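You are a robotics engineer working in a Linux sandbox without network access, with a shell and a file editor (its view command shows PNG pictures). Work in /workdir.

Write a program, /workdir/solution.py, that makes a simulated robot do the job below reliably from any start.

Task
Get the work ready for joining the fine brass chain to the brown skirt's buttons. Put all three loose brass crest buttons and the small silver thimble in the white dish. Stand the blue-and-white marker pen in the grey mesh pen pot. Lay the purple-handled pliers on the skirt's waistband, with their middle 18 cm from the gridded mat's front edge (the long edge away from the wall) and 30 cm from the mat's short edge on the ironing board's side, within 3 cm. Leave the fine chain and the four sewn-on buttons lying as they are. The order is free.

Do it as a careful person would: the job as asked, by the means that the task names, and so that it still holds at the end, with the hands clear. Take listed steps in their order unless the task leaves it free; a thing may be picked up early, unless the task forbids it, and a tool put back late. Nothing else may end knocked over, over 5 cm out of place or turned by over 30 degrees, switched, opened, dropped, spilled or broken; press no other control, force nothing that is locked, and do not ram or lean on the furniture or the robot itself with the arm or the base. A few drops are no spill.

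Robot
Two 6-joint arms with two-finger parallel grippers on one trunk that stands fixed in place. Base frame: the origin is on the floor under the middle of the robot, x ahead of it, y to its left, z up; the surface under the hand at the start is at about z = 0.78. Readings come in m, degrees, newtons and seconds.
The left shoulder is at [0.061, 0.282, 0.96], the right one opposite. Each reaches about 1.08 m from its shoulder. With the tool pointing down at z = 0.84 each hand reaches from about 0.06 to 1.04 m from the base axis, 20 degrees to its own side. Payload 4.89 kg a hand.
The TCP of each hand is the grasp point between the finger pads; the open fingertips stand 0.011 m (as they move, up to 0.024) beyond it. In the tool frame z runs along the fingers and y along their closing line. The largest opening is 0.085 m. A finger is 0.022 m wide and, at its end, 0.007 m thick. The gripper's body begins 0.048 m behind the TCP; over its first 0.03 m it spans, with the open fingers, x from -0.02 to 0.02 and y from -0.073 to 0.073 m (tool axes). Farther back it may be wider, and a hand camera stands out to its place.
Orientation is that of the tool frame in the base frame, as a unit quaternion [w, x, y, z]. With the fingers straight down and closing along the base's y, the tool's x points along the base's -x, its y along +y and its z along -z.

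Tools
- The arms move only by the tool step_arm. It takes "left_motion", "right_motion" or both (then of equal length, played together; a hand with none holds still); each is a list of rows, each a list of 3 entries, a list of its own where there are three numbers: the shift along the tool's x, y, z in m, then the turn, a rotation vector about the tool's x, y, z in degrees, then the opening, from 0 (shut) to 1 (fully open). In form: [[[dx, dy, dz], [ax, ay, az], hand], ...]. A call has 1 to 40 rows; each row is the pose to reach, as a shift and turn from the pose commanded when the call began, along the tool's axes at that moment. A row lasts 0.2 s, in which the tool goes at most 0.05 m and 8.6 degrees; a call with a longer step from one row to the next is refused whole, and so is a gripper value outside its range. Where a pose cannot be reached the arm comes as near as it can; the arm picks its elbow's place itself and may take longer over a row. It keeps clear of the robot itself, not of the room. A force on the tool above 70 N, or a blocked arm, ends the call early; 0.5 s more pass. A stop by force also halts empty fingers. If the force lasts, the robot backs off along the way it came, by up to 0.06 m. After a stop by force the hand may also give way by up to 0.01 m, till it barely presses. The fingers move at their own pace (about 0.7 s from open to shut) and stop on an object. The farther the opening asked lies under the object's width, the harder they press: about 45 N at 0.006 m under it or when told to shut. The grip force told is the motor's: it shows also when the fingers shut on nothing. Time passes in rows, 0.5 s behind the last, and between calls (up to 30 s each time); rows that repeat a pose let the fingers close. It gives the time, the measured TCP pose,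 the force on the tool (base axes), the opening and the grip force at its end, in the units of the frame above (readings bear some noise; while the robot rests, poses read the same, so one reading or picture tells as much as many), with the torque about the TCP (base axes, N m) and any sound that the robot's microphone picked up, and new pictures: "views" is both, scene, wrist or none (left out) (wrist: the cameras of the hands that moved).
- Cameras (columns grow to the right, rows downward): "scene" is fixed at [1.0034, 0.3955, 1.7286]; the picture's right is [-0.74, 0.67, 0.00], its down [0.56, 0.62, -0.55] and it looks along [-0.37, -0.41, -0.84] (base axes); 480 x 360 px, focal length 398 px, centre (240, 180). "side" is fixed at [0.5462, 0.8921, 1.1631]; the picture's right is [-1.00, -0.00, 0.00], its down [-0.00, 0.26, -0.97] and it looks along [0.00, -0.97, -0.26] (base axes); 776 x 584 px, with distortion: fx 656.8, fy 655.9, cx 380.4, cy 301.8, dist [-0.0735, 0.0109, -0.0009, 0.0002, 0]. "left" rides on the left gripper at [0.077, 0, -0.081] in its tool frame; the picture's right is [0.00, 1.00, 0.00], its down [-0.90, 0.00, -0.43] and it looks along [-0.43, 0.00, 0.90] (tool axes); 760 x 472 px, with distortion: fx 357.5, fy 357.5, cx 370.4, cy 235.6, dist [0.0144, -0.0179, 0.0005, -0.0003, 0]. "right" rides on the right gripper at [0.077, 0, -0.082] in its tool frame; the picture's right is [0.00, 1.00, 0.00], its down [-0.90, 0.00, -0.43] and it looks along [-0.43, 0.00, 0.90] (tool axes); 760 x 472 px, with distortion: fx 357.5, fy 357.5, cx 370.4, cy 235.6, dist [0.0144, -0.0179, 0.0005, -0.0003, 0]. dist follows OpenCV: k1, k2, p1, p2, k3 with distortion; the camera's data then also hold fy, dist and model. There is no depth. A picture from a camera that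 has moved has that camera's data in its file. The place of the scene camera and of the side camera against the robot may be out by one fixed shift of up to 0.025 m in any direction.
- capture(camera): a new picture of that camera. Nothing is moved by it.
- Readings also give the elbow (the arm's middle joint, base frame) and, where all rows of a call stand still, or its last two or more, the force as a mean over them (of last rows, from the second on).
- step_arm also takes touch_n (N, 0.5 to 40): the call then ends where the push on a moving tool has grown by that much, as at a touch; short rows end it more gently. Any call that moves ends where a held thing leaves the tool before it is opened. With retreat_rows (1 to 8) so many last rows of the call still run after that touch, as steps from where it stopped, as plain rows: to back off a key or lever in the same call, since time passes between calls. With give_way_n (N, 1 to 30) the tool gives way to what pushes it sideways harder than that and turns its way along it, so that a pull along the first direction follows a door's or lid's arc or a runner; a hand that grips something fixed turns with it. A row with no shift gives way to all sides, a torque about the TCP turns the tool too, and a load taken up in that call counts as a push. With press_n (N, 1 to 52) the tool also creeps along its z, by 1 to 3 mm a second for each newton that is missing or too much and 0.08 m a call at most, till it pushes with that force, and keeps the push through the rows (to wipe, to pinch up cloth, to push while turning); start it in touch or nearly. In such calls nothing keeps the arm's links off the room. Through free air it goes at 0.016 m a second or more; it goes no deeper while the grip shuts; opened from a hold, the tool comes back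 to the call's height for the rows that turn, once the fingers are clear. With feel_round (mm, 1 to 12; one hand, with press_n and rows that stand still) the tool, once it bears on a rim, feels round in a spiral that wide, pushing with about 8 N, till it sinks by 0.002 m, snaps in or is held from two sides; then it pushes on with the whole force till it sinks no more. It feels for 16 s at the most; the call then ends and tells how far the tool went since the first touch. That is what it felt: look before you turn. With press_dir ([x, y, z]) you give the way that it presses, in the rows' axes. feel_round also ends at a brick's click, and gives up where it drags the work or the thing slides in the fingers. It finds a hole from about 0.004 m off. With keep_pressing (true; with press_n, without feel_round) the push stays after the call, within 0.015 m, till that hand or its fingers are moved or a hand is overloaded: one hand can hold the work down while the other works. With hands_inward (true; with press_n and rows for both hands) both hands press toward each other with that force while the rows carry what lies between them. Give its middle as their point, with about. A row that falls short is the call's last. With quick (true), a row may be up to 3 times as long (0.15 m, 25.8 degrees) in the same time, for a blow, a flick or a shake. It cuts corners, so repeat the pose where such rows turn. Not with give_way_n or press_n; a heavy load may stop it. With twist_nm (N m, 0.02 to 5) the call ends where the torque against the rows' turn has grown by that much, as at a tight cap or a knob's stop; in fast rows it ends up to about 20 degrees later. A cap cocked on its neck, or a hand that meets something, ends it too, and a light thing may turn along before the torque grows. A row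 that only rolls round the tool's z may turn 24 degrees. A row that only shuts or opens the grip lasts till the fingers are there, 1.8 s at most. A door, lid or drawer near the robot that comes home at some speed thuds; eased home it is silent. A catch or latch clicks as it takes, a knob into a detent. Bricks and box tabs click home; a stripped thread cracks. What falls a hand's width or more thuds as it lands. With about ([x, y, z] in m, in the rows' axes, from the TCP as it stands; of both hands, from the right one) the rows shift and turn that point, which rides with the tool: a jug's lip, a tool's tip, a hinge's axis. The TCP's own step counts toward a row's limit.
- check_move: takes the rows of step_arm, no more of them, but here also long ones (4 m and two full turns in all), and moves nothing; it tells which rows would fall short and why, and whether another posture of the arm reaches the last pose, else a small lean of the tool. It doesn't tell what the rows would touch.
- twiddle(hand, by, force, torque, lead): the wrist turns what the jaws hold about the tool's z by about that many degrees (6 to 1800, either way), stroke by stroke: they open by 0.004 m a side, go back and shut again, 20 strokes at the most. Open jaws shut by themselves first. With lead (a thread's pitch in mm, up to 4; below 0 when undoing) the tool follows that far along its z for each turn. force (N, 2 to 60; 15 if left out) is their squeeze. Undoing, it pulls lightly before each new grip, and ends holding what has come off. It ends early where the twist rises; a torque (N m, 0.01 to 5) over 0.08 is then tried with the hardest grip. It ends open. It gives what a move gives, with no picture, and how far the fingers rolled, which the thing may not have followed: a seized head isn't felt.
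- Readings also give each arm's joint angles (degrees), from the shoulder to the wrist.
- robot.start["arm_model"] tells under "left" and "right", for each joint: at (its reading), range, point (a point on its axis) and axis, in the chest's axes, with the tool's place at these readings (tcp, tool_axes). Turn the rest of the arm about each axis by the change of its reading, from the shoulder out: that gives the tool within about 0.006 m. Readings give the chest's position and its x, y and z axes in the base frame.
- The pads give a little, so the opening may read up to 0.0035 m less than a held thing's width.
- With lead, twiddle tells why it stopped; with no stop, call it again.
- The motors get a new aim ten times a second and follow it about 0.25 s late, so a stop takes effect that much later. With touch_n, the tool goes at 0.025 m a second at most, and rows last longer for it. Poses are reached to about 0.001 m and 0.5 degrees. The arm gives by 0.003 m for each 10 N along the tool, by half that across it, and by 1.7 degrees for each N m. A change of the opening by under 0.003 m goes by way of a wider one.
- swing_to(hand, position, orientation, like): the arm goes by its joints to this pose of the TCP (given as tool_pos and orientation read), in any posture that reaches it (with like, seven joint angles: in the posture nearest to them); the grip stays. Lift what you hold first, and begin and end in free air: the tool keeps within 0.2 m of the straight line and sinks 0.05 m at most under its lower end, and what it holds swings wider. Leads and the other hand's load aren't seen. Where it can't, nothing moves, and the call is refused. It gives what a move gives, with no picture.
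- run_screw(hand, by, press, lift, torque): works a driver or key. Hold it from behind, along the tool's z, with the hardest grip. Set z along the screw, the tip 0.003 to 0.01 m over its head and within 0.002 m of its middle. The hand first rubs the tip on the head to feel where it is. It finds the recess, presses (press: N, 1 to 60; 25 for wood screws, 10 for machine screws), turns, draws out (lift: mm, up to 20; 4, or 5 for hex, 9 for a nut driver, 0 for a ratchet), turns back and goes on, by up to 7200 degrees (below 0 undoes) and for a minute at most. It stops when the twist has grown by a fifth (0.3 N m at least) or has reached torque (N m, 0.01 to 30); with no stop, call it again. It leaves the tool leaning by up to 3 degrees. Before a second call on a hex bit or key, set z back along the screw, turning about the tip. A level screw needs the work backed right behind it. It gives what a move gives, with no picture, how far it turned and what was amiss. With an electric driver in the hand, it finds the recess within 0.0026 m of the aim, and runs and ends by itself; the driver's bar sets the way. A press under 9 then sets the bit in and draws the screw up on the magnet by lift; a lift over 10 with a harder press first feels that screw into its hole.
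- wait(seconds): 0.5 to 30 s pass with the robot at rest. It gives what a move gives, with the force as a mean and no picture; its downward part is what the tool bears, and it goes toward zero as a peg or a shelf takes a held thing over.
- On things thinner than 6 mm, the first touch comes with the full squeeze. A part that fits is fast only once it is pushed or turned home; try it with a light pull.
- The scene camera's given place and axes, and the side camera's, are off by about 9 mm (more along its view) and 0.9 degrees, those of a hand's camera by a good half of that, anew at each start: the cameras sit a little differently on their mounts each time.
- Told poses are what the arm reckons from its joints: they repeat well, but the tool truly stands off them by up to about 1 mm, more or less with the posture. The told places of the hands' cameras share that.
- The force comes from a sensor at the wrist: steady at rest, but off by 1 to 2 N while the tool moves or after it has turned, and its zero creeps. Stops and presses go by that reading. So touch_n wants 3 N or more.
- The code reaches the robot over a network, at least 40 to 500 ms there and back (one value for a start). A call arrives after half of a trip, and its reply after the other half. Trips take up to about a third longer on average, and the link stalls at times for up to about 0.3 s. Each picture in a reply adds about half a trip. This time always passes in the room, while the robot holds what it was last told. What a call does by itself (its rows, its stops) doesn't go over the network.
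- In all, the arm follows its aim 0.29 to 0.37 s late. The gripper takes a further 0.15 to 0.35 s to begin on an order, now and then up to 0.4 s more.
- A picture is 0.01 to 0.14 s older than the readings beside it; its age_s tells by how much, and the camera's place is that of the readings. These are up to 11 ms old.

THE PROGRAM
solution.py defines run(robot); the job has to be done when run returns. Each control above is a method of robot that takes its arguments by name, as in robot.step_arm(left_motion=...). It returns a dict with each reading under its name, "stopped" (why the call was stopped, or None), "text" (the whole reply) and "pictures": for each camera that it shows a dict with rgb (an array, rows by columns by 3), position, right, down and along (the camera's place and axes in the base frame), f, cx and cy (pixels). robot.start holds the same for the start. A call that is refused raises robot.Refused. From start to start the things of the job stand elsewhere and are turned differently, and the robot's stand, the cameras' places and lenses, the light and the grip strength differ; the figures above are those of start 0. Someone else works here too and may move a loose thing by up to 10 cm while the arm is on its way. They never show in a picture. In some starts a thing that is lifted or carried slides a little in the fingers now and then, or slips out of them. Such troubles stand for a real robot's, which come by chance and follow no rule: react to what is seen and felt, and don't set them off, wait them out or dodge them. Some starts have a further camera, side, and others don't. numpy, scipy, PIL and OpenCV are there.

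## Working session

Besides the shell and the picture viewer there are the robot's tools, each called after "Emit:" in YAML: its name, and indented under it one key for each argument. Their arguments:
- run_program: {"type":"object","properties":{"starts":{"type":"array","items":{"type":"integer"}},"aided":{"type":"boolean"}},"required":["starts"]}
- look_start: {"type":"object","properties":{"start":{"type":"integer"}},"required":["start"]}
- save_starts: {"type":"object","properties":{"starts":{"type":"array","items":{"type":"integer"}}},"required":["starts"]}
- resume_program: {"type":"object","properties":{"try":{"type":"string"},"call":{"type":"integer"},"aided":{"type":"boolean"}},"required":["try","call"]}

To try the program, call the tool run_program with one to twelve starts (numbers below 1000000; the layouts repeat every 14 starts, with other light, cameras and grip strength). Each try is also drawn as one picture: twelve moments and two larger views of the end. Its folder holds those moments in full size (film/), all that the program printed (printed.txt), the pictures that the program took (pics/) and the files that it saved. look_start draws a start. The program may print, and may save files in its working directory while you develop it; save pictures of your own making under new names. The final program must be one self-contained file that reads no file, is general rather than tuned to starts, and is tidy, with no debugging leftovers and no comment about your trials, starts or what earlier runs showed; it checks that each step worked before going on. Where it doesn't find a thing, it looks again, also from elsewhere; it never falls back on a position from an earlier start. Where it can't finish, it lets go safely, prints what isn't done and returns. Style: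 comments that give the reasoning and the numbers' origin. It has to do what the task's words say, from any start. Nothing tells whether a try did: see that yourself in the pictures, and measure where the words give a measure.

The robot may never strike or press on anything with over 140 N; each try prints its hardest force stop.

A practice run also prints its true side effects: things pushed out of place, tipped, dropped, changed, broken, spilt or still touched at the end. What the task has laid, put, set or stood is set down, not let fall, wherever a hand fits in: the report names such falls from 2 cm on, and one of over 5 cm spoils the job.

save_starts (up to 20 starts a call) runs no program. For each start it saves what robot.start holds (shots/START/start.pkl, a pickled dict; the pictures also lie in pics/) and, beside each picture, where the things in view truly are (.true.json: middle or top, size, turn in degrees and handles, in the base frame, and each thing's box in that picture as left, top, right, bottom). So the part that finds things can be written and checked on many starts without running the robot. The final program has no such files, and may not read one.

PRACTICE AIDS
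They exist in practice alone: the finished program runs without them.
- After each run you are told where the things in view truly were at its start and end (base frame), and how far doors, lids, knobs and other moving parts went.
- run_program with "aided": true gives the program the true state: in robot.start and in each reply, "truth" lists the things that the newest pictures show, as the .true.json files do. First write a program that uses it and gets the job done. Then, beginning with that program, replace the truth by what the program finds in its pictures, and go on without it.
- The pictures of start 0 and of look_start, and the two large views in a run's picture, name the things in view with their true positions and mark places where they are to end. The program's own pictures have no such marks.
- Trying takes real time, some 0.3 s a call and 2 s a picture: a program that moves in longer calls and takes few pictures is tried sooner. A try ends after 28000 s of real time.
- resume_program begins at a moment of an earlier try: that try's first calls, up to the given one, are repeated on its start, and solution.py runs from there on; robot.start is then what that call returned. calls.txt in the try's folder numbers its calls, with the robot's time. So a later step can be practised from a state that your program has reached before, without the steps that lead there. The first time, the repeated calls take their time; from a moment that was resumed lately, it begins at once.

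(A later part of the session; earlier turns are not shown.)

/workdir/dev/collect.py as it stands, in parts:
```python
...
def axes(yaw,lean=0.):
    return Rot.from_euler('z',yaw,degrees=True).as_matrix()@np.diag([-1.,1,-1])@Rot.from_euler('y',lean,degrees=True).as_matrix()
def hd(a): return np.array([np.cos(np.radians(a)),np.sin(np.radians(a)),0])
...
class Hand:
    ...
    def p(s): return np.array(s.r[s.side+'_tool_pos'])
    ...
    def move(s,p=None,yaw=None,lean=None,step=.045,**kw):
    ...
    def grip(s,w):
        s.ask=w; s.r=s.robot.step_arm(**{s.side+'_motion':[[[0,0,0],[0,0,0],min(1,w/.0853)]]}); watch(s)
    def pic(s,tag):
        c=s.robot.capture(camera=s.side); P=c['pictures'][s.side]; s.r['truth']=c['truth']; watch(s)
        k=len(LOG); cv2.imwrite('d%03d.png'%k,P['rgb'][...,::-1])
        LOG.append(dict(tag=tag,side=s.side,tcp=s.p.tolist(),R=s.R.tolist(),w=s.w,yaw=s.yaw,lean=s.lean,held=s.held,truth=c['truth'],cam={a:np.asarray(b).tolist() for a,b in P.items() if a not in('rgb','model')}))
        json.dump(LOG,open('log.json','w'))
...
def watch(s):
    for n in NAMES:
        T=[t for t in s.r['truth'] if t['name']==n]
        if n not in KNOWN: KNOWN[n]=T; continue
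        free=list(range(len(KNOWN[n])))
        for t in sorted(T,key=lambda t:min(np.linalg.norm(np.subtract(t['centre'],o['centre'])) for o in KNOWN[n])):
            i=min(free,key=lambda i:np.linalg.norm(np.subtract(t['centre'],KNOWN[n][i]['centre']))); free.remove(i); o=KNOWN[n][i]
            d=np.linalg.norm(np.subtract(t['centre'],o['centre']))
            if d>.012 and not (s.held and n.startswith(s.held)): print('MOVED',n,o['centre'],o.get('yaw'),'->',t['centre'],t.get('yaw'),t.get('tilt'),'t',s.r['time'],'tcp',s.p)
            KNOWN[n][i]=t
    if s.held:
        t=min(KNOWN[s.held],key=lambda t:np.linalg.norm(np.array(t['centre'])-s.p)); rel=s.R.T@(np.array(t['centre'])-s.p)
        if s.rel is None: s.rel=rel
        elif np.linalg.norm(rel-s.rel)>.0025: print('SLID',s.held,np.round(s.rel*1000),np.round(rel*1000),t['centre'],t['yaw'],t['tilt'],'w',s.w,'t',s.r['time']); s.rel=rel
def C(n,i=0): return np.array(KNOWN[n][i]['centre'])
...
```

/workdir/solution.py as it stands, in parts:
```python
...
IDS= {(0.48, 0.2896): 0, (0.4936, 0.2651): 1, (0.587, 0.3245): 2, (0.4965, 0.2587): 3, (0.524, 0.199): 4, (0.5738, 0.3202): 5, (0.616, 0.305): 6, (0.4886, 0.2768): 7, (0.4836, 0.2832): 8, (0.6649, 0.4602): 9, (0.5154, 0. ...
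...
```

Emit:
run_program:
  starts: [0,1,2,3,4,5,6,7,8,9,10,11]
  aided: true

```text
start 0: the program ran to its end; ended at 207 s after 135 calls; force stops 0; side effects: none; picture: runs/011_start0/film.png
truly, at the start (base frame, m): spare crest button middle [0.78, 0.25, 0.785], turned -70.0 degrees; white dish middle [0.584, 0.264, 0.79], turned -29.0 degrees; spare crest button middle [0.765, 0.21, 0.785], turned 40.0 degrees; spare crest button middle [0.835, 0.26, 0.785], turned -150.0 degrees; thimble middle [0.462, 0.194, 0.791], turned 130.0 degrees; fabric marker middle [0.515, -0.025, 0.789], turned -100.0 degrees; pen pot middle [0.643, -0.245, 0.829], turned -22.0 degrees; chain-nose pliers middle [0.665, -0.095, 0.784], turned 0.0 degrees; gathered skirt middle [0.992, -0.155, 0.786], its own corners [[0.848, -0.002, 0.789], [0.864, -0.311, 0.788], [1.247, -0.427, 0.783], [1.24, 0.106, 0.783]], 100% lying open; fine brass chain middle [0.918, -0.088, 0.788]; chain-nose pliers grip middle [0.663, -0.074, 0.783], turned to 17.0 degrees (shut 17.0, open 0.0)
truly, at the end (base frame, m): spare crest button middle [0.78, 0.25, 0.785], turned -70.0 degrees; white dish middle [0.584, 0.264, 0.79], turned -29.0 degrees; spare crest button middle [0.765, 0.21, 0.785], turned 40.0 degrees; spare crest button middle [0.831, 0.262, 0.785], turned -157.0 degrees; thimble middle [0.462, 0.194, 0.791], turned 130.0 degrees; fabric marker middle [0.515, -0.025, 0.789], turned -100.0 degrees; pen pot middle [0.643, -0.245, 0.829], turned -22.0 degrees; chain-nose pliers middle [0.665, -0.095, 0.784], turned 0.0 degrees; gathered skirt middle [0.992, -0.155, 0.786], its own corners [[0.848, -0.002, 0.789], [0.864, -0.311, 0.788], [1.247, -0.427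, 0.783], [1.24, 0.106, 0.783]], 100% lying open; fine brass chain middle [0.918, -0.088, 0.788]; marking chalk middle [0.973, 0.233, 0.786], turned -70.0 degrees; notebook middle [0.87, 0.57, 0.786], turned -84.0 degrees; sewn crest button middle [0.87, -0.111, 0.786], turned -89.0 degrees; chain-nose pliers grip middle [0.663, -0.074, 0.783], turned to 17.0 degrees (shut 17.0, open 0.0); sewn crest button middle [0.905, -0.109, 0.786], turned -58.0 degrees
truly, parts that move: chain-nose pliers grip turns from 17 (shut) to 0 (open) degrees: 17 at the start, 17 to 17 on the way, 17 at the end
STOP stopped in row 2 (left hand): the held thing left the tool; the commanded pose is now the measured one []
0 285:16.3/16.0- 270:12.9/16.0- 260:20.7/20.7+ 248:16.0/16.0- 237:20.7/20.7+ 226:16.3/16.3- 215:20.7/20.7+ 204:15.6/15.6- 193:20.7/20.7+ 181:16.3/16.3- 170:20.7/20.7+ 159:16.3/16.3- 148:16.3/16.3- 136:16.3/16.3- 125:16.3/16.3- 113:16.0/16.0-

start 1: the program ran to its end; ended at 209 s after 142 calls; force stops 0; side effects: none; picture: runs/011_start1/film.png
truly, at the start (base frame, m): spare crest button middle [0.78, 0.3, 0.785], turned -70.0 degrees; white dish middle [0.503, 0.199, 0.79], turned -10.0 degrees; spare crest button middle [0.765, 0.26, 0.785], turned 40.0 degrees; spare crest button middle [0.835, 0.31, 0.785], turned -150.0 degrees; thimble middle [0.652, 0.219, 0.791], turned -45.0 degrees; fabric marker middle [0.52, -0.059, 0.789], turned 54.0 degrees; pen pot middle [0.62, -0.459, 0.829], turned -53.0 degrees; chain-nose pliers middle [0.662, 0.099, 0.784], turned 0.0 degrees; gathered skirt middle [0.992, -0.105, 0.786], its own corners [[0.848, 0.048, 0.789], [0.864, -0.262, 0.788], [1.247, -0.377, 0.783], [1.24, 0.155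, 0.783]], 100% lying open; fine brass chain middle [0.918, -0.038, 0.788]; chain-nose pliers grip middle [0.66, 0.12, 0.783], turned to 17.0 degrees (shut 17.0, open 0.0)
truly, at the end (base frame, m): spare crest button middle [0.78, 0.3, 0.785], turned -70.0 degrees; white dish middle [0.503, 0.199, 0.79], turned -10.0 degrees; spare crest button middle [0.765, 0.26, 0.785], turned 40.0 degrees; spare crest button middle [0.839, 0.305, 0.785], turned -153.0 degrees; thimble middle [0.652, 0.219, 0.791], turned -45.0 degrees; fabric marker middle [0.52, -0.059, 0.789], turned 54.0 degrees; pen pot middle [0.62, -0.459, 0.829], turned -53.0 degrees; chain-nose pliers middle [0.662, 0.099, 0.784], turned 0.0 degrees; gathered skirt middle [0.992, -0.105, 0.786], its own corners [[0.848, 0.048, 0.789], [0.864, -0.262, 0.788], [1.247, -0.377, 0.783], [1.24, 0.155, 0.783]], 100% lying open; fine brass chain middle [0.918, -0.038, 0.788]; marking chalk middle [0.973, 0.283, 0.786], turned -70.0 degrees; chain-nose pliers grip middle [0.66, 0.12, 0.783], turned to 17.0 degrees (shut 17.0, open 0.0); ruler middle [1.15, 0.39, 0.781], turned 0.0 degrees; lint roller middle [1.06, 0.58, 0.806], turned -86.0 degrees; sewn crest button middle [0.87, -0.061, 0.786], turned -89.0 degrees; sewn crest button middle [0.905, -0.06, 0.786], turned -58.0 degrees
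truly, parts that move: chain-nose pliers grip turns from 17 (shut) to 0 (open) degrees: 17 at the start, 17 to 17 on the way, 17 at the end
STOP stopped in row 2 (left hand): the held thing left the tool; the commanded pose is now the measured one []
STOP stopped in row 2 (left hand): the held thing left the tool; the commanded pose is now the measured one []
STOP stopped in row 2 (left hand): the held thing left the tool; the commanded pose is now the measured one []
STOP stopped in row 2 (left hand): the held thing left the tool; the commanded pose is now the measured one []
1 285:12.8/12.8+ 273:3.5/3.5+ 262:20.9/20.9+ 251:3.5/3.5+ 239:20.9/20.9+ 227:0.0/0.0- 213:20.9/20.9+ 202:1.7/1.2+ 185:1.2/1.2+ 174:0.0/0.0- 161:1.2/1.2+ 153:2.0/0.0- 150:11.9/11.9+ 137:2.9/0.0- 130:12.5/12.5+ 116:3.5/3.5+

start 2: the program ran to its end; ended at 248 s after 135 calls; force stops 0; side effects: none; picture: runs/011_start2/film.png
truly, at the start (base frame, m): spare crest button middle [0.78, 0.25, 0.785], turned -70.0 degrees; white dish middle [0.513, 0.36, 0.79], turned -97.0 degrees; spare crest button middle [0.765, 0.21, 0.785], turned 40.0 degrees; spare crest button middle [0.835, 0.26, 0.785], turned -150.0 degrees; thimble middle [0.529, 0.531, 0.791], turned 100.0 degrees; fabric marker middle [0.57, -0.13, 0.789], turned 161.0 degrees; pen pot middle [0.621, -0.417, 0.829], turned 144.0 degrees; chain-nose pliers middle [0.62, 0.073, 0.784], turned 0.0 degrees; gathered skirt middle [0.992, -0.155, 0.786], its own corners [[0.848, -0.002, 0.789], [0.864, -0.311, 0.788], [1.247, -0.427, 0.783], [1.24, 0.106, 0.783]], 100% lying open; fine brass chain middle [0.918, -0.088, 0.788]; chain-nose pliers grip middle [0.618, 0.094, 0.783], turned to 17.0 degrees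 (shut 17.0, open 0.0)
truly, at the end (base frame, m): spare crest button middle [0.78, 0.25, 0.785], turned -70.0 degrees; white dish middle [0.513, 0.36, 0.79], turned -97.0 degrees; spare crest button middle [0.765, 0.21, 0.785], turned 40.0 degrees; spare crest button middle [0.829, 0.26, 0.785], turned -151.0 degrees; thimble middle [0.529, 0.531, 0.791], turned 100.0 degrees; fabric marker middle [0.57, -0.13, 0.789], turned 161.0 degrees; pen pot middle [0.621, -0.417, 0.829], turned 144.0 degrees; chain-nose pliers middle [0.62, 0.073, 0.784], turned 0.0 degrees; gathered skirt middle [0.992, -0.155, 0.786], its own corners [[0.848, -0.002, 0.789], [0.864, -0.311, 0.788], [1.247, -0.427, 0.783], [1.24, 0.106, 0.783]], 100% lying open; fine brass chain middle [0.918, -0.088, 0.788]; marking chalk middle [0.973, 0.233, 0.786], turned -70.0 degrees; thread spool middle [0.92, 0.405, 0.801], turned -90.0 degrees; thread spool middle [0.98, 0.41, 0.801], turned -90.0 degrees; chain-nose pliers grip middle [0.618, 0.094, 0.783], turned to 17.0 degrees (shut 17.0, open 0.0); notebook middle [0.87, 0.57, 0.786], turned -84.0 degrees; lint roller middle [1.06, 0.53, 0.806], turned -86.0 degrees
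truly, parts that move: chain-nose pliers grip turns from 17 (shut) to 0 (open) degrees: 17 at the start, 17 to 17 on the way, 17 at the end
STOP stopped in row 2 (left hand): the held thing left the tool; the commanded pose is now the measured one []
STOP stopped in row 2 (left hand): the held thing left the tool; the commanded pose is now the measured one []
SHORT [0.8323 0.2584 0.8191] [0.8315 0.2586 0.8147] chest axes: [[1.0, 0.0, 0.0], [0.0, 1.0, 0.0], [0.0, 0.0, 1.0]]
STOP stopped in row 2 (left hand): the held thing left the tool; the commanded pose is now the measured one []
SHORT [0.8313 0.2594 0.8194] [0.8308 0.2595 0.8153] chest axes: [[1.0, 0.0, 0.0], [0.0, 1.0, 0.0], [0.0, 0.0, 1.0]]
STOP stopped in row 2 (left hand): the held thing left the tool; the commanded pose is now the measured one []
STOP stopped in row 2 (left hand): the held thing left the tool; the commanded pose is now the measured one []
SHORT [0.83   0.2589 0.8193] [0.829  0.2595 0.8154] chest axes: [[1.0, 0.0, 0.0], [0.0, 1.0, 0.0], [0.0, 0.0, 1.0]]
SHORT [0.8281 0.2596 0.8196] [0.828  0.2591 0.814 ] chest axes: [[1.0, 0.0, 0.0], [0.0, 1.0, 0.0], [0.0, 0.0, 1.0]]
STOP stopped in row 2 (left hand): the held thing left the tool; the commanded pose is now the measured one []
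STOP stopped in row 2 (left hand): the held thing left the tool; the commanded pose is now the measured one []
SHORT [0.8279 0.2592 0.8193] [0.8267 0.2606 0.8142] chest axes: [[1.0, 0.0, 0.0], [0.0, 1.0, 0.0], [0.0, 0.0, 1.0]]
STOP stopped in row 2 (left hand): the held thing left the tool; the commanded pose is now the measured one []
STOP stopped in row 2 (left hand): the held thing left the tool; the commanded pose is now the measured one []
2 285:16.7/16.1- 272:13.3/16.1- 261:20.8/21.1+ 249:13.9/16.1- 238:20.8/20.8+ 226:14.9/18.9- 215:20.8/20.8+ 203:13.9/16.1- 192:21.1/21.1+ 181:12.7/16.1- 170:20.8/20.8+ 158:17.0/30.7- 147:16.4/19.2- 137:16.7/16.1- 128:16.1/19.2- 117:16.7/15.5-

start 3: the program ran to its end; ended at 205 s after 115 calls; force stops 0; side effects: none; picture: runs/011_start3/film.png
truly, at the start (base frame, m): spare crest button middle [0.78, 0.3, 0.785], turned -70.0 degrees; white dish middle [0.554, 0.273, 0.79], turned -140.0 degrees; spare crest button middle [0.765, 0.26, 0.785], turned 40.0 degrees; spare crest button middle [0.835, 0.31, 0.785], turned -150.0 degrees; thimble middle [0.688, 0.483, 0.791], turned 101.0 degrees; fabric marker middle [0.579, -0.11, 0.789], turned 170.0 degrees; pen pot middle [0.512, -0.369, 0.829], turned -10.0 degrees; chain-nose pliers middle [0.628, -0.002, 0.784], turned 0.0 degrees; gathered skirt middle [0.992, -0.105, 0.786], its own corners [[0.848, 0.048, 0.789], [0.864, -0.261, 0.788], [1.247, -0.377, 0.783], [1.24, 0.156, 0.783]], 100% lying open; fine brass chain middle [0.918, -0.038, 0.788]; chain-nose pliers grip middle [0.626, 0.019, 0.783], turned to 17.0 degrees (shut 17.0, open 0.0)
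truly, at the end (base frame, m): spare crest button middle [0.78, 0.3, 0.785], turned -70.0 degrees; white dish middle [0.554, 0.273, 0.79], turned -140.0 degrees; spare crest button middle [0.765, 0.26, 0.785], turned 40.0 degrees; spare crest button middle [0.835, 0.31, 0.785], turned -157.0 degrees; thimble middle [0.688, 0.483, 0.791], turned 101.0 degrees; fabric marker middle [0.579, -0.11, 0.789], turned 170.0 degrees; pen pot middle [0.512, -0.369, 0.829], turned -10.0 degrees; chain-nose pliers middle [0.628, -0.002, 0.784], turned 0.0 degrees; gathered skirt middle [0.992, -0.105, 0.786], its own corners [[0.848, 0.048, 0.789], [0.864, -0.261, 0.788], [1.247, -0.377, 0.783], [1.24, 0.156, 0.783]], 100% lying open; fine brass chain middle [0.918, -0.038, 0.788]; marking chalk middle [0.973, 0.283, 0.786], turned -70.0 degrees; thread spool middle [0.92, 0.455, 0.801], turned -90.0 degrees; thread spool middle [0.98, 0.46, 0.801], turned -90.0 degrees; notebook middle [0.87, 0.62, 0.786], turned -84.0 degrees; lint roller middle [1.06, 0.58, 0.806], turned -86.0 degrees; ruler middle [1.15, 0.39, 0.781], turned 0.0 degrees
truly, parts that move: chain-nose pliers grip turns from 17 (shut) to 0 (open) degrees: 17 at the start, 17 to 17 on the way, 17 at the end
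STOP stopped in row 2 (left hand): the held thing left the tool; the commanded pose is now the measured one []
SHORT [0.8331 0.31   0.8203] [0.8331 0.3101 0.8121] chest axes: [[1.0, 0.0, -0.0001], [0.0, 1.0, -0.0001], [0.0001, 0.0001, 1.0]]
STOP stopped in row 2 (left hand): the held thing left the tool; the commanded pose is now the measured one []
SHORT [0.8338 0.3105 0.8202] [0.8336 0.3104 0.8122] chest axes: [[1.0, 0.0, 0.0], [0.0, 1.0, 0.0], [0.0, 0.0, 1.0]]
STOP stopped in row 2 (left hand): the held thing left the tool; the commanded pose is now the measured one []
SHORT [0.833  0.3112 0.8202] [0.8331 0.3122 0.8124] chest axes: [[1.0, 0.0, -0.0001], [0.0, 1.0, 0.0], [0.0001, 0.0, 1.0]]
STOP stopped in row 2 (left hand): the held thing left the tool; the commanded pose is now the measured one []
SHORT [0.8328 0.3132 0.8202] [0.8321 0.3136 0.8131] chest axes: [[1.0, 0.0, 0.0], [0.0, 1.0, 0.0], [0.0, 0.0, 1.0]]
STOP stopped in row 2 (left hand): the held thing left the tool; the commanded pose is now the measured one []
SHORT [0.8338 0.3121 0.8203] [0.8336 0.3119 0.8121] chest axes: [[1.0, 0.0, 0.0], [0.0, 1.0, 0.0], [0.0, 0.0, 1.0]]
STOP stopped in row 2 (left hand): the held thing left the tool; the commanded pose is now the measured one []
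STOP stopped in row 2 (left hand): the held thing left the tool; the commanded pose is now the measured one []
STOP stopped in row 2 (left hand): the held thing left the tool; the commanded pose is now the measured one []
STOP stopped in row 2 (left hand): the held thing left the tool; the commanded pose is now the measured one []
STOP stopped in row 2 (left hand): the held thing left the tool; the commanded pose is now the measured one []
3 285:16.4/16.0- 273:15.2/18.4- 262:21.2/21.2- 248:14.8/16.4- 237:20.8/20.8- 226:14.8/16.4- 215:20.8/20.8- 203:16.0/15.2- 192:20.8/20.8+ 181:16.4/30.8- 172:21.2/21.2- 159:14.8/19.6- 148:16.8/15.6- 136:13.6/16.4- 125:16.8/19.2- 113:13.6/15.6-

start 4: the program ran to its end; ended at 194 s after 140 calls; force stops 0; side effects: none; picture: runs/011_start4/film.png
truly, at the start (base frame, m): spare crest button middle [0.78, 0.25, 0.785], turned -70.0 degrees; white dish middle [0.62, 0.301, 0.79], turned 178.0 degrees; spare crest button middle [0.765, 0.21, 0.785], turned 40.0 degrees; spare crest button middle [0.835, 0.26, 0.785], turned -150.0 degrees; thimble middle [0.594, 0.074, 0.791], turned -11.0 degrees; fabric marker middle [0.542, -0.274, 0.789], turned -67.0 degrees; pen pot middle [0.647, -0.32, 0.829], turned -101.0 degrees; chain-nose pliers middle [0.636, -0.055, 0.784], turned 0.0 degrees; gathered skirt middle [0.992, -0.155, 0.786], its own corners [[0.848, -0.002, 0.789], [0.864, -0.312, 0.788], [1.247, -0.427, 0.783], [1.24, 0.105, 0.783]], 100% lying open; fine brass chain middle [0.918, -0.088, 0.788]; chain-nose pliers grip middle [0.634, -0.034, 0.783], turned to 17.0 degrees (shut 17.0, open 0.0)
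truly, at the end (base frame, m): spare crest button middle [0.78, 0.25, 0.785], turned -70.0 degrees; white dish middle [0.62, 0.301, 0.79], turned 178.0 degrees; spare crest button middle [0.765, 0.21, 0.785], turned 40.0 degrees; spare crest button middle [0.83, 0.253, 0.785], turned -148.0 degrees; thimble middle [0.594, 0.074, 0.791], turned -11.0 degrees; fabric marker middle [0.542, -0.274, 0.789], turned -67.0 degrees; pen pot middle [0.647, -0.32, 0.829], turned -101.0 degrees; chain-nose pliers middle [0.636, -0.055, 0.784], turned 0.0 degrees; gathered skirt middle [0.992, -0.155, 0.786], its own corners [[0.848, -0.002, 0.789], [0.864, -0.312, 0.788], [1.247, -0.427, 0.783], [1.24, 0.105, 0.783]], 100% lying open; fine brass chain middle [0.918, -0.088, 0.788]; marking chalk middle [0.973, 0.233, 0.786], turned -70.0 degrees; thread spool middle [0.92, 0.405, 0.801], turned -90.0 degrees; thread spool middle [0.98, 0.41, 0.801], turned -90.0 degrees; notebook middle [0.87, 0.57, 0.786], turned -84.0 degrees; ruler middle [1.15, 0.34, 0.781], turned 0.0 degrees; lint roller middle [1.06, 0.53, 0.806], turned -86.0 degrees
truly, parts that move: chain-nose pliers grip turns from 17 (shut) to 0 (open) degrees: 17 at the start, 17 to 17 on the way, 17 at the end
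STOP stopped in row 1 (left hand): the held thing left the tool; the commanded pose is now the measured one []
4 285:20.9/20.9+ 273:14.9/16.1- 267:19.9/13.7- 254:20.9/20.9+ 244:15.6/15.6- 230:20.9/20.9+ 219:20.9/20.9+ 208:20.9/20.9+ 197:20.9/20.9+ 185:20.9/20.9+ 174:20.9/20.9+ 164:20.9/20.9+ 154:19.2/16.3- 137:15.6/15.6- 126:20.9/20.9+ 115:29.5/15.6-

start 5: the program ran to its end; ended at 197 s after 118 calls; force stops 0; side effects: none; picture: runs/011_start5/film.png
truly, at the start (base frame, m): spare crest button middle [0.78, 0.25, 0.785], turned -70.0 degrees; white dish middle [0.51, 0.066, 0.79], turned 90.0 degrees; spare crest button middle [0.765, 0.21, 0.785], turned 40.0 degrees; spare crest button middle [0.835, 0.26, 0.785], turned -150.0 degrees; thimble middle [0.69, 0.234, 0.791], turned -143.0 degrees; fabric marker middle [0.688, -0.112, 0.789], turned 85.0 degrees; pen pot middle [0.611, -0.237, 0.829], turned -84.0 degrees; chain-nose pliers middle [0.656, 0.004, 0.784], turned 0.0 degrees; gathered skirt middle [0.992, -0.155, 0.786], its own corners [[0.848, -0.002, 0.789], [0.864, -0.311, 0.788], [1.247, -0.427, 0.783], [1.24, 0.106, 0.783]], 100% lying open; fine brass chain middle [0.918, -0.088, 0.788]; chain-nose pliers grip middle [0.654, 0.025, 0.783], turned to 17.0 degrees (shut 17.0, open 0.0)
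truly, at the end (base frame, m): spare crest button middle [0.78, 0.25, 0.785], turned -70.0 degrees; white dish middle [0.51, 0.066, 0.79], turned 90.0 degrees; spare crest button middle [0.765, 0.21, 0.785], turned 40.0 degrees; spare crest button middle [0.838, 0.259, 0.785], turned -144.0 degrees; thimble middle [0.69, 0.234, 0.791], turned -143.0 degrees; fabric marker middle [0.688, -0.112, 0.789], turned 85.0 degrees; pen pot middle [0.611, -0.237, 0.829], turned -84.0 degrees; chain-nose pliers middle [0.656, 0.004, 0.784], turned 0.0 degrees; gathered skirt middle [0.992, -0.155, 0.786], its own corners [[0.848, -0.002, 0.789], [0.864, -0.311, 0.788], [1.247, -0.427, 0.783], [1.24, 0.106, 0.783]], 100% lying open; fine brass chain middle [0.918, -0.088, 0.788]; marking chalk middle [0.973, 0.233, 0.786], turned -70.0 degrees; thread spool middle [0.92, 0.405, 0.801], turned -90.0 degrees; thread spool middle [0.98, 0.41, 0.801], turned -90.0 degrees; chain-nose pliers grip middle [0.654, 0.025, 0.783], turned to 17.0 degrees (shut 17.0, open 0.0); notebook middle [0.87, 0.57, 0.786], turned -84.0 degrees; lint roller middle [1.06, 0.53, 0.806], turned -86.0 degrees
truly, parts that move: chain-nose pliers grip turns from 17 (shut) to 0 (open) degrees: 17 at the start, 17 to 17 on the way, 17 at the end
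STOP stopped in row 2 (left hand): the held thing left the tool; the commanded pose is now the measured one []
STOP stopped in row 2 (left hand): the held thing left the tool; the commanded pose is now the measured one []
STOP stopped in row 2 (left hand): the held thing left the tool; the commanded pose is now the measured one []
STOP stopped in row 2 (left hand): the held thing left the tool; the commanded pose is now the measured one []
STOP stopped in row 2 (left hand): the held thing left the tool; the commanded pose is now the measured one []
STOP stopped in row 2 (left hand): the held thing left the tool; the commanded pose is now the measured one []
STOP stopped in row 2 (left hand): the held thing left the tool; the commanded pose is now the measured one []
STOP stopped in row 2 (left hand): the held thing left the tool; the commanded pose is now the measured one []
STOP stopped in row 2 (left hand): the held thing left the tool; the commanded pose is now the measured one []
STOP stopped in row 2 (left hand): the held thing left the tool; the commanded pose is now the measured one []
STOP stopped in row 2 (left hand): the held thing left the tool; the commanded pose is now the measured one []
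5 285:0.0/0.0- 275:0.0/0.0- 265:0.0/0.0- 253:0.0/0.0- 242:0.0/0.0- 229:0.0/0.0- 214:0.0/0.0- 199:1.3/1.3- 186:1.3/1.3- 175:0.7/0.7- 165:0.7/0.7- 154:0.0/0.0- 146:0.0/0.0- 140:0.0/0.0- 131:0.0/0.0- 122:0.0/0.0-

start 6: the program ran to its end; ended at 223 s after 119 calls; force stops 0; side effects: none; picture: runs/011_start6/film.png
truly, at the start (base frame, m): spare crest button middle [0.78, 0.3, 0.785], turned -70.0 degrees; white dish middle [0.51, 0.174, 0.79], turned 8.0 degrees; spare crest button middle [0.765, 0.26, 0.785], turned 40.0 degrees; spare crest button middle [0.835, 0.31, 0.785], turned -150.0 degrees; thimble middle [0.686, 0.216, 0.791], turned 40.0 degrees; fabric marker middle [0.608, 0.03, 0.789], turned 146.0 degrees; pen pot middle [0.634, -0.156, 0.829], turned -80.0 degrees; chain-nose pliers middle [0.603, -0.045, 0.784], turned 0.0 degrees; gathered skirt middle [0.992, -0.105, 0.786], its own corners [[0.848, 0.048, 0.789], [0.864, -0.262, 0.788], [1.247, -0.377, 0.783], [1.24, 0.155, 0.783]], 100% lying open; fine brass chain middle [0.918, -0.038, 0.788]; chain-nose pliers grip middle [0.601, -0.024, 0.783], turned to 17.0 degrees (shut 17.0, open 0.0)
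truly, at the end (base frame, m): spare crest button middle [0.78, 0.3, 0.785], turned -70.0 degrees; white dish middle [0.51, 0.174, 0.79], turned 8.0 degrees; spare crest button middle [0.765, 0.26, 0.785], turned 40.0 degrees; spare crest button middle [0.838, 0.31, 0.785], turned -157.0 degrees; thimble middle [0.686, 0.216, 0.791], turned 40.0 degrees; fabric marker middle [0.608, 0.03, 0.789], turned 146.0 degrees; pen pot middle [0.634, -0.156, 0.829], turned -80.0 degrees; chain-nose pliers middle [0.603, -0.045, 0.784], turned 0.0 degrees; gathered skirt middle [0.992, -0.105, 0.786], its own corners [[0.848, 0.048, 0.789], [0.864, -0.262, 0.788], [1.247, -0.377, 0.783], [1.24, 0.155, 0.783]], 100% lying open; fine brass chain middle [0.918, -0.038, 0.788]; marking chalk middle [0.973, 0.283, 0.786], turned -70.0 degrees; thread spool middle [0.92, 0.455, 0.801], turned -90.0 degrees; thread spool middle [0.98, 0.46, 0.801], turned -90.0 degrees; notebook middle [0.87, 0.62, 0.786], turned -84.0 degrees; lint roller middle [1.06, 0.58, 0.806], turned -86.0 degrees; ruler middle [1.15, 0.39, 0.781], turned 0.0 degrees
truly, parts that move: chain-nose pliers grip turns from 17 (shut) to 0 (open) degrees: 17 at the start, 17 to 17 on the way, 17 at the end
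STOP stopped in row 2 (left hand): the held thing left the tool; the commanded pose is now the measured one []
STOP stopped in row 2 (left hand): the held thing left the tool; the commanded pose is now the measured one []
STOP stopped in row 2 (left hand): the held thing left the tool; the commanded pose is now the measured one []
STOP stopped in row 2 (left hand): the held thing left the tool; the commanded pose is now the measured one []
6 285:15.0/19.2- 271:16.1/16.1- 263:20.6/20.6+ 252:15.7/18.9- 244:16.1/16.4- 228:16.4/16.4- 218:21.3/21.3+ 206:14.0/16.1- 195:21.3/21.3+ 183:14.0/16.4- 172:20.6/20.6+ 160:16.8/16.1- 152:20.6/21.3+ 137:14.0/16.1- 126:12.9/16.4- 113:16.4/16.1-

start 7: the program ran to its end; ended at 204 s after 135 calls; force stops 0; side effects: none; picture: runs/011_start7/film.png
truly, at the start (base frame, m): spare crest button middle [0.73, 0.25, 0.785], turned -70.0 degrees; white dish middle [0.532, 0.408, 0.79], turned -20.0 degrees; spare crest button middle [0.715, 0.21, 0.785], turned 40.0 degrees; spare crest button middle [0.785, 0.26, 0.785], turned -150.0 degrees; thimble middle [0.531, 0.496, 0.791], turned -155.0 degrees; fabric marker middle [0.472, 0.057, 0.789], turned 162.0 degrees; pen pot middle [0.513, -0.375, 0.829], turned -6.0 degrees; chain-nose pliers middle [0.603, -0.018, 0.784], turned 0.0 degrees; gathered skirt middle [0.942, -0.155, 0.786], its own corners [[0.798, -0.002, 0.789], [0.814, -0.312, 0.788], [1.197, -0.427, 0.783], [1.19, 0.105, 0.783]], 100% lying open; fine brass chain middle [0.868, -0.088, 0.788]; chain-nose pliers grip middle [0.601, 0.003, 0.783], turned to 17.0 degrees (shut 17.0, open 0.0); sewn crest button middle [0.82, -0.111, 0.786], turned -89.0 degrees; sewn crest button middle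 [0.827, -0.205, 0.787], turned -93.0 degrees; sewn crest button middle [0.855, -0.11, 0.786], turned -58.0 degrees; sewn crest button middle [0.861, -0.204, 0.786], turned -97.0 degrees
truly, at the end (base frame, m): spare crest button middle [0.73, 0.25, 0.785], turned -70.0 degrees; white dish middle [0.532, 0.408, 0.79], turned -20.0 degrees; spare crest button middle [0.715, 0.21, 0.785], turned 40.0 degrees; spare crest button middle [0.78, 0.255, 0.785], turned -157.0 degrees; thimble middle [0.531, 0.496, 0.791], turned -155.0 degrees; fabric marker middle [0.472, 0.057, 0.789], turned 162.0 degrees; pen pot middle [0.513, -0.375, 0.829], turned -6.0 degrees; chain-nose pliers middle [0.603, -0.018, 0.784], turned 0.0 degrees; gathered skirt middle [0.942, -0.155, 0.786], its own corners [[0.798, -0.002, 0.789], [0.814, -0.312, 0.788], [1.197, -0.427, 0.783], [1.19, 0.105, 0.783]], 100% lying open; fine brass chain middle [0.868, -0.088, 0.788]; marking chalk middle [0.923, 0.233, 0.786], turned -70.0 degrees; thread spool middle [0.87, 0.405, 0.801], turned -90.0 degrees; thread spool middle [0.93, 0.41, 0.801], turned -90.0 degrees; chain-nose pliers grip middle [0.601, 0.003, 0.783], turned to 17.0 degrees (shut 17.0, open 0.0); notebook middle [0.82, 0.57, 0.786], turned -84.0 degrees; ruler middle [1.1, 0.34, 0.781], turned 0.0 degrees
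truly, parts that move: chain-nose pliers grip turns from 17 (shut) to 0 (open) degrees: 17 at the start, 17 to 17 on the way, 17 at the end
7 285:16.0/16.0- 270:16.0/16.0- 259:20.7/20.7+ 248:15.6/15.6- 237:20.7/20.7+ 225:16.0/15.6- 213:20.7/20.7+ 203:15.6/16.0- 192:20.3/20.3+ 180:16.4/16.4- 169:20.7/20.7+ 157:16.4/16.4- 146:16.4/16.4- 136:16.4/16.4- 124:16.0/16.0- 113:16.0/16.0-

start 8: the program ran to its end; ended at 181 s after 130 calls; force stops 0; side effects: none; picture: runs/011_start8/film.png
truly, at the start (base frame, m): spare crest button middle [0.78, 0.3, 0.785], turned -70.0 degrees; white dish middle [0.647, 0.176, 0.79], turned 6.0 degrees; spare crest button middle [0.765, 0.26, 0.785], turned 40.0 degrees; spare crest button middle [0.835, 0.31, 0.785], turned -150.0 degrees; thimble middle [0.682, 0.537, 0.791], turned 14.0 degrees; fabric marker middle [0.633, -0.285, 0.789], turned -172.0 degrees; pen pot middle [0.486, -0.101, 0.829], turned 96.0 degrees; chain-nose pliers middle [0.605, -0.018, 0.784], turned 0.0 degrees; gathered skirt middle [0.992, -0.105, 0.786], its own corners [[0.848, 0.048, 0.789], [0.864, -0.261, 0.788], [1.247, -0.377, 0.783], [1.24, 0.156, 0.783]], 100% lying open; fine brass chain middle [0.918, -0.038, 0.788]; chain-nose pliers grip middle [0.603, 0.003, 0.783], turned to 17.0 degrees (shut 17.0, open 0.0)
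truly, at the end (base frame, m): spare crest button middle [0.78, 0.3, 0.785], turned -70.0 degrees; white dish middle [0.647, 0.176, 0.79], turned 6.0 degrees; spare crest button middle [0.765, 0.26, 0.785], turned 40.0 degrees; spare crest button middle [0.836, 0.31, 0.785], turned -157.0 degrees; thimble middle [0.682, 0.537, 0.791], turned 14.0 degrees; fabric marker middle [0.633, -0.285, 0.789], turned -172.0 degrees; pen pot middle [0.486, -0.101, 0.829], turned 96.0 degrees; chain-nose pliers middle [0.605, -0.018, 0.784], turned 0.0 degrees; gathered skirt middle [0.992, -0.105, 0.786], its own corners [[0.848, 0.048, 0.789], [0.864, -0.261, 0.788], [1.247, -0.377, 0.783], [1.24, 0.156, 0.783]], 100% lying open; fine brass chain middle [0.918, -0.038, 0.788]; marking chalk middle [0.973, 0.283, 0.786], turned -70.0 degrees; thread spool middle [0.92, 0.455, 0.801], turned -90.0 degrees; thread spool middle [0.98, 0.46, 0.801], turned -90.0 degrees; notebook middle [0.87, 0.62, 0.786], turned -84.0 degrees; lint roller middle [1.06, 0.58, 0.806], turned -86.0 degrees; ruler middle [1.15, 0.39, 0.781], turned 0.0 degrees
truly, parts that move: chain-nose pliers grip turns from 17 (shut) to 0 (open) degrees: 17 at the start, 17 to 17 on the way, 17 at the end
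8 285:16.5/16.5- 273:15.9/15.9- 262:15.3/15.3- 252:16.5/16.5- 241:14.7/16.5- 228:16.5/16.5- 217:18.9/15.9- 204:15.9/15.9- 193:15.6/15.6- 181:15.6/15.6- 170:15.3/15.3- 158:15.6/15.6- 146:16.5/16.5- 135:15.9/15.9- 124:16.5/15.9- 113:15.9/15.9-

start 9: the program ran to its end; ended at 202 s after 138 calls; force stops 0; side effects: none; picture: runs/011_start9/film.png
truly, at the start (base frame, m): spare crest button middle [0.78, 0.25, 0.785], turned -70.0 degrees; white dish middle [0.508, 0.321, 0.79], turned -100.0 degrees; spare crest button middle [0.765, 0.21, 0.785], turned 40.0 degrees; spare crest button middle [0.835, 0.26, 0.785], turned -150.0 degrees; thimble middle [0.57, 0.436, 0.791], turned -6.0 degrees; fabric marker middle [0.609, -0.101, 0.789], turned 13.0 degrees; pen pot middle [0.586, -0.281, 0.829], turned 10.0 degrees; chain-nose pliers middle [0.599, 0.016, 0.784], turned 0.0 degrees; gathered skirt middle [0.992, -0.155, 0.786], its own corners [[0.848, -0.002, 0.789], [0.864, -0.311, 0.788], [1.247, -0.427, 0.783], [1.24, 0.106, 0.783]], 100% lying open; fine brass chain middle [0.918, -0.088, 0.788]; notebook middle [0.87, 0.57, 0.786], turned -84.0 degrees; chain-nose pliers grip middle [0.597, 0.037, 0.783], turned to 17.0 degrees (shut 17.0, open 0.0); thread spool middle [0.92, 0.405, 0.801], turned -90.0 degrees; thread spool middle [0.98, 0.41, 0.801], turned -90.0 degrees
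truly, at the end (base frame, m): spare crest button middle [0.78, 0.25, 0.785], turned -70.0 degrees; white dish middle [0.508, 0.321, 0.79], turned -100.0 degrees; spare crest button middle [0.765, 0.21, 0.785], turned 40.0 degrees; spare crest button middle [0.838, 0.254, 0.785], turned -157.0 degrees; thimble middle [0.57, 0.436, 0.791], turned -6.0 degrees; fabric marker middle [0.609, -0.101, 0.789], turned 13.0 degrees; pen pot middle [0.586, -0.281, 0.829], turned 10.0 degrees; chain-nose pliers middle [0.599, 0.016, 0.784], turned 0.0 degrees; gathered skirt middle [0.992, -0.155, 0.786], its own corners [[0.848, -0.002, 0.789], [0.864, -0.311, 0.788], [1.247, -0.427, 0.783], [1.24, 0.106, 0.783]], 100% lying open; fine brass chain middle [0.918, -0.088, 0.788]; marking chalk middle [0.973, 0.233, 0.786], turned -70.0 degrees; thread spool middle [0.92, 0.405, 0.801], turned -90.0 degrees; thread spool middle [0.98, 0.41, 0.801], turned -90.0 degrees; notebook middle [0.87, 0.57, 0.786], turned -84.0 degrees; ruler middle [1.15, 0.34, 0.781], turned 0.0 degrees; lint roller middle [1.06, 0.53, 0.806], turned -86.0 degrees
truly, parts that move: chain-nose pliers grip turns from 17 (shut) to 0 (open) degrees: 17 at the start, 17 to 17 on the way, 17 at the end
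STOP stopped in row 2 (left hand): the held thing left the tool; the commanded pose is now the measured one []
9 285:13.3/12.9- 272:12.5/12.5- 262:20.7/20.7+ 250:13.3/25.0- 238:20.7/20.7+ 227:12.5/12.5- 216:21.1/21.1+ 205:11.7/11.7- 194:20.7/20.7+ 182:13.7/12.1- 171:20.7/20.7+ 160:12.5/12.5- 149:12.1/12.1- 136:12.1/12.1- 125:12.9/12.5- 113:12.5/12.5-

start 10: the program ran to its end; ended at 199 s after 145 calls; force stops 0; side effects: none; picture: runs/011_start10/film.png
truly, at the start (base frame, m): spare crest button middle [0.73, 0.25, 0.785], turned -70.0 degrees; white dish middle [0.519, 0.124, 0.79], turned 80.0 degrees; spare crest button middle [0.715, 0.21, 0.785], turned 40.0 degrees; spare crest button middle [0.785, 0.26, 0.785], turned -150.0 degrees; thimble middle [0.563, 0.281, 0.791], turned -158.0 degrees; fabric marker middle [0.626, -0.185, 0.789], turned -104.0 degrees; pen pot middle [0.436, -0.18, 0.829], turned -3.0 degrees; chain-nose pliers middle [0.571, -0.085, 0.784], turned 0.0 degrees; gathered skirt middle [0.942, -0.155, 0.786], its own corners [[0.798, -0.002, 0.789], [0.814, -0.312, 0.788], [1.197, -0.427, 0.783], [1.19, 0.105, 0.783]], 100% lying open; fine brass chain middle [0.868, -0.088, 0.788]; chain-nose pliers grip middle [0.569, -0.064, 0.783], turned to 17.0 degrees (shut 17.0, open 0.0); sewn crest button middle [0.827, -0.205, 0.787], turned -93.0 degrees; sewn crest button middle [0.82, -0.111, 0.786], turned -89.0 degrees
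truly, at the end (base frame, m): spare crest button middle [0.73, 0.25, 0.785], turned -70.0 degrees; white dish middle [0.519, 0.124, 0.79], turned 80.0 degrees; spare crest button middle [0.715, 0.21, 0.785], turned 40.0 degrees; spare crest button middle [0.78, 0.259, 0.785], turned -147.0 degrees; thimble middle [0.563, 0.281, 0.791], turned -158.0 degrees; fabric marker middle [0.626, -0.185, 0.789], turned -104.0 degrees; pen pot middle [0.436, -0.18, 0.829], turned -3.0 degrees; chain-nose pliers middle [0.571, -0.085, 0.784], turned 0.0 degrees; gathered skirt middle [0.942, -0.155, 0.786], its own corners [[0.798, -0.002, 0.789], [0.814, -0.312, 0.788], [1.197, -0.427, 0.783], [1.19, 0.105, 0.783]], 100% lying open; fine brass chain middle [0.868, -0.088, 0.788]; marking chalk middle [0.923, 0.233, 0.786], turned -70.0 degrees; thread spool middle [0.87, 0.405, 0.801], turned -90.0 degrees; thread spool middle [0.93, 0.41, 0.801], turned -90.0 degrees; ruler middle [1.1, 0.34, 0.781], turned 0.0 degrees; lint roller middle [1.01, 0.53, 0.806], turned -86.0 degrees; chain-nose pliers grip middle [0.569, -0.064, 0.783], turned to 17.0 degrees (shut 17.0, open 0.0)
truly, parts that move: chain-nose pliers grip turns from 17 (shut) to 0 (open) degrees: 17 at the start, 17 to 17 on the way, 17 at the end
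STOP stopped in row 2 (left hand): the held thing left the tool; the commanded pose is now the measured one []
10 285:20.7/20.7+ 274:21.3/21.3+ 263:20.7/20.7+ 251:21.3/21.3+ 241:20.7/20.7+ 229:20.4/20.4+ 222:21.3/21.3+ 211:20.7/20.7+ 201:21.3/21.3+ 185:20.7/20.7+ 178:21.3/21.3+ 167:20.7/20.7+ 156:21.3/21.3+ 145:20.7/20.7+ 134:15.3/15.9- 122:20.7/20.7+

start 11: the program ran to its end; ended at 187 s after 144 calls; force stops 0; side effects: none; picture: runs/011_start11/film.png
truly, at the start (base frame, m): spare crest button middle [0.73, 0.2, 0.785], turned -70.0 degrees; white dish middle [0.543, 0.063, 0.79], turned -41.0 degrees; spare crest button middle [0.715, 0.16, 0.785], turned 40.0 degrees; spare crest button middle [0.785, 0.21, 0.785], turned -150.0 degrees; thimble middle [0.624, 0.184, 0.791], turned -34.0 degrees; fabric marker middle [0.598, -0.26, 0.789], turned 129.0 degrees; pen pot middle [0.616, -0.534, 0.829], turned -30.0 degrees; chain-nose pliers middle [0.62, -0.151, 0.784], turned 0.0 degrees; gathered skirt middle [0.942, -0.205, 0.786], its own corners [[0.798, -0.052, 0.789], [0.814, -0.362, 0.788], [1.197, -0.477, 0.783], [1.19, 0.055, 0.783]], 100% lying open; fine brass chain middle [0.868, -0.138, 0.788]; chain-nose pliers grip middle [0.618, -0.13, 0.783], turned to 17.0 degrees (shut 17.0, open 0.0)
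truly, at the end (base frame, m): spare crest button middle [0.73, 0.2, 0.785], turned -70.0 degrees; white dish middle [0.543, 0.063, 0.79], turned -41.0 degrees; spare crest button middle [0.715, 0.16, 0.785], turned 40.0 degrees; spare crest button middle [0.782, 0.21, 0.785], turned -157.0 degrees; thimble middle [0.624, 0.184, 0.791], turned -34.0 degrees; fabric marker middle [0.598, -0.26, 0.789], turned 129.0 degrees; pen pot middle [0.616, -0.534, 0.829], turned -30.0 degrees; chain-nose pliers middle [0.62, -0.151, 0.784], turned 0.0 degrees; gathered skirt middle [0.942, -0.205, 0.786], its own corners [[0.798, -0.052, 0.789], [0.814, -0.362, 0.788], [1.197, -0.477, 0.783], [1.19, 0.055, 0.783]], 100% lying open; fine brass chain middle [0.868, -0.138, 0.788]; marking chalk middle [0.923, 0.183, 0.786], turned -70.0 degrees; thread spool middle [0.87, 0.355, 0.801], turned -90.0 degrees; thread spool middle [0.93, 0.36, 0.801], turned -90.0 degrees; notebook middle [0.82, 0.52, 0.786], turned -84.0 degrees; lint roller middle [1.01, 0.48, 0.806], turned -86.0 degrees; ruler middle [1.1, 0.29, 0.781], turned 0.0 degrees
truly, parts that move: chain-nose pliers grip turns from 17 (shut) to 0 (open) degrees: 17 at the start, 17 to 17 on the way, 17 at the end
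STOP stopped in row 2 (left hand): the held thing left the tool; the commanded pose is now the measured one []
11 285:20.9/20.9+ 274:20.4/16.1- 261:20.9/20.9+ 249:30.5/16.3- 237:20.9/20.9+ 226:20.9/20.9+ 214:20.9/20.9+ 203:20.9/20.9+ 191:20.9/20.9+ 180:20.9/20.9+ 169:20.9/20.9+ 158:20.9/20.9+ 147:20.9/20.9+ 135:21.1/21.1+ 124:20.9/20.9+ 112:21.1/21.1+
```

```bash
cd /workdir; sed '/^def run/,$d' dev/collect.py | sed 's/if d>.012 and/if 0 and/; s/print(.STOP.*$/pass/; s/print(.SHORT.*$/pass/' > solution.py; cat dev/ids.txt >> solution.py; cat >> solution.py <<'E'
def run(robot):
    S=IDS[tuple(robot.start['left_tool_pos'][:2])]
    L=Hand(robot,'left'); watch(L); B='spare crest button'; i=int(np.argmax([t['centre'][0] for t in KNOWN[B]]))
    lean,off,up=[(6,0,.9),(6,2.5,.9),(10,0,.9),(10,2.5,.9),(10,-2,.9),(14,1,.9),(30,0,.9),(30,2,.9),(30,-2,.9),(42,0,.7),(10,0,0),(30,0,0)][S]; out=[]
    b=C(B,i); home=b+[.005,-.03,0]; L.move([*b[:2],.85],-95,lean); L.pic('x')
    for yaw in np.arange(-95,80,9.4):
        R=axes(yaw,lean); tip=R@[-.011,0,.024]
        b=C(B,i); p=np.array([*b[:2],.782])-tip+hd(yaw)*off/1000
        L.ask=.034; L.move(p+[0,0,.007],yaw,lean); L.move(p-[0,0,.008],step=.003,touch_n=4); z=L.p[2]
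        rel=(KNOWN[B][i]['yaw']-yaw)%360
        if up: L.move(L.p+[0,0,up/1000])
        for a in (.0255,.022,.016): L.grip(a)
        w1=L.w; z1=L.p[2]; ok=0
        if w1>.0195:
            q=L.p[:2]; L.move([*q,z+.015],step=.01); ok=1
            if L.w>.0195: L.move([q[0],q[1]-.09,z+.015]); L.move([*(q+home[:2]-b[:2]),z+.015]); ok=2
            if L.w>.0195: ok=3; L.move([*L.p[:2],z1+.001],step=.01)
        out.append('%d%s'%(rel,['-','L','C','+'][ok]))
        L.grip(.034)
    print((lean,off,up),sum(o[-1]=='+' for o in out),'/',len(out),' '.join(o for o in out if o[-1]!='+'),'dz %.4f'%(z-(p[2])))
E
```

```text
(no output)
```

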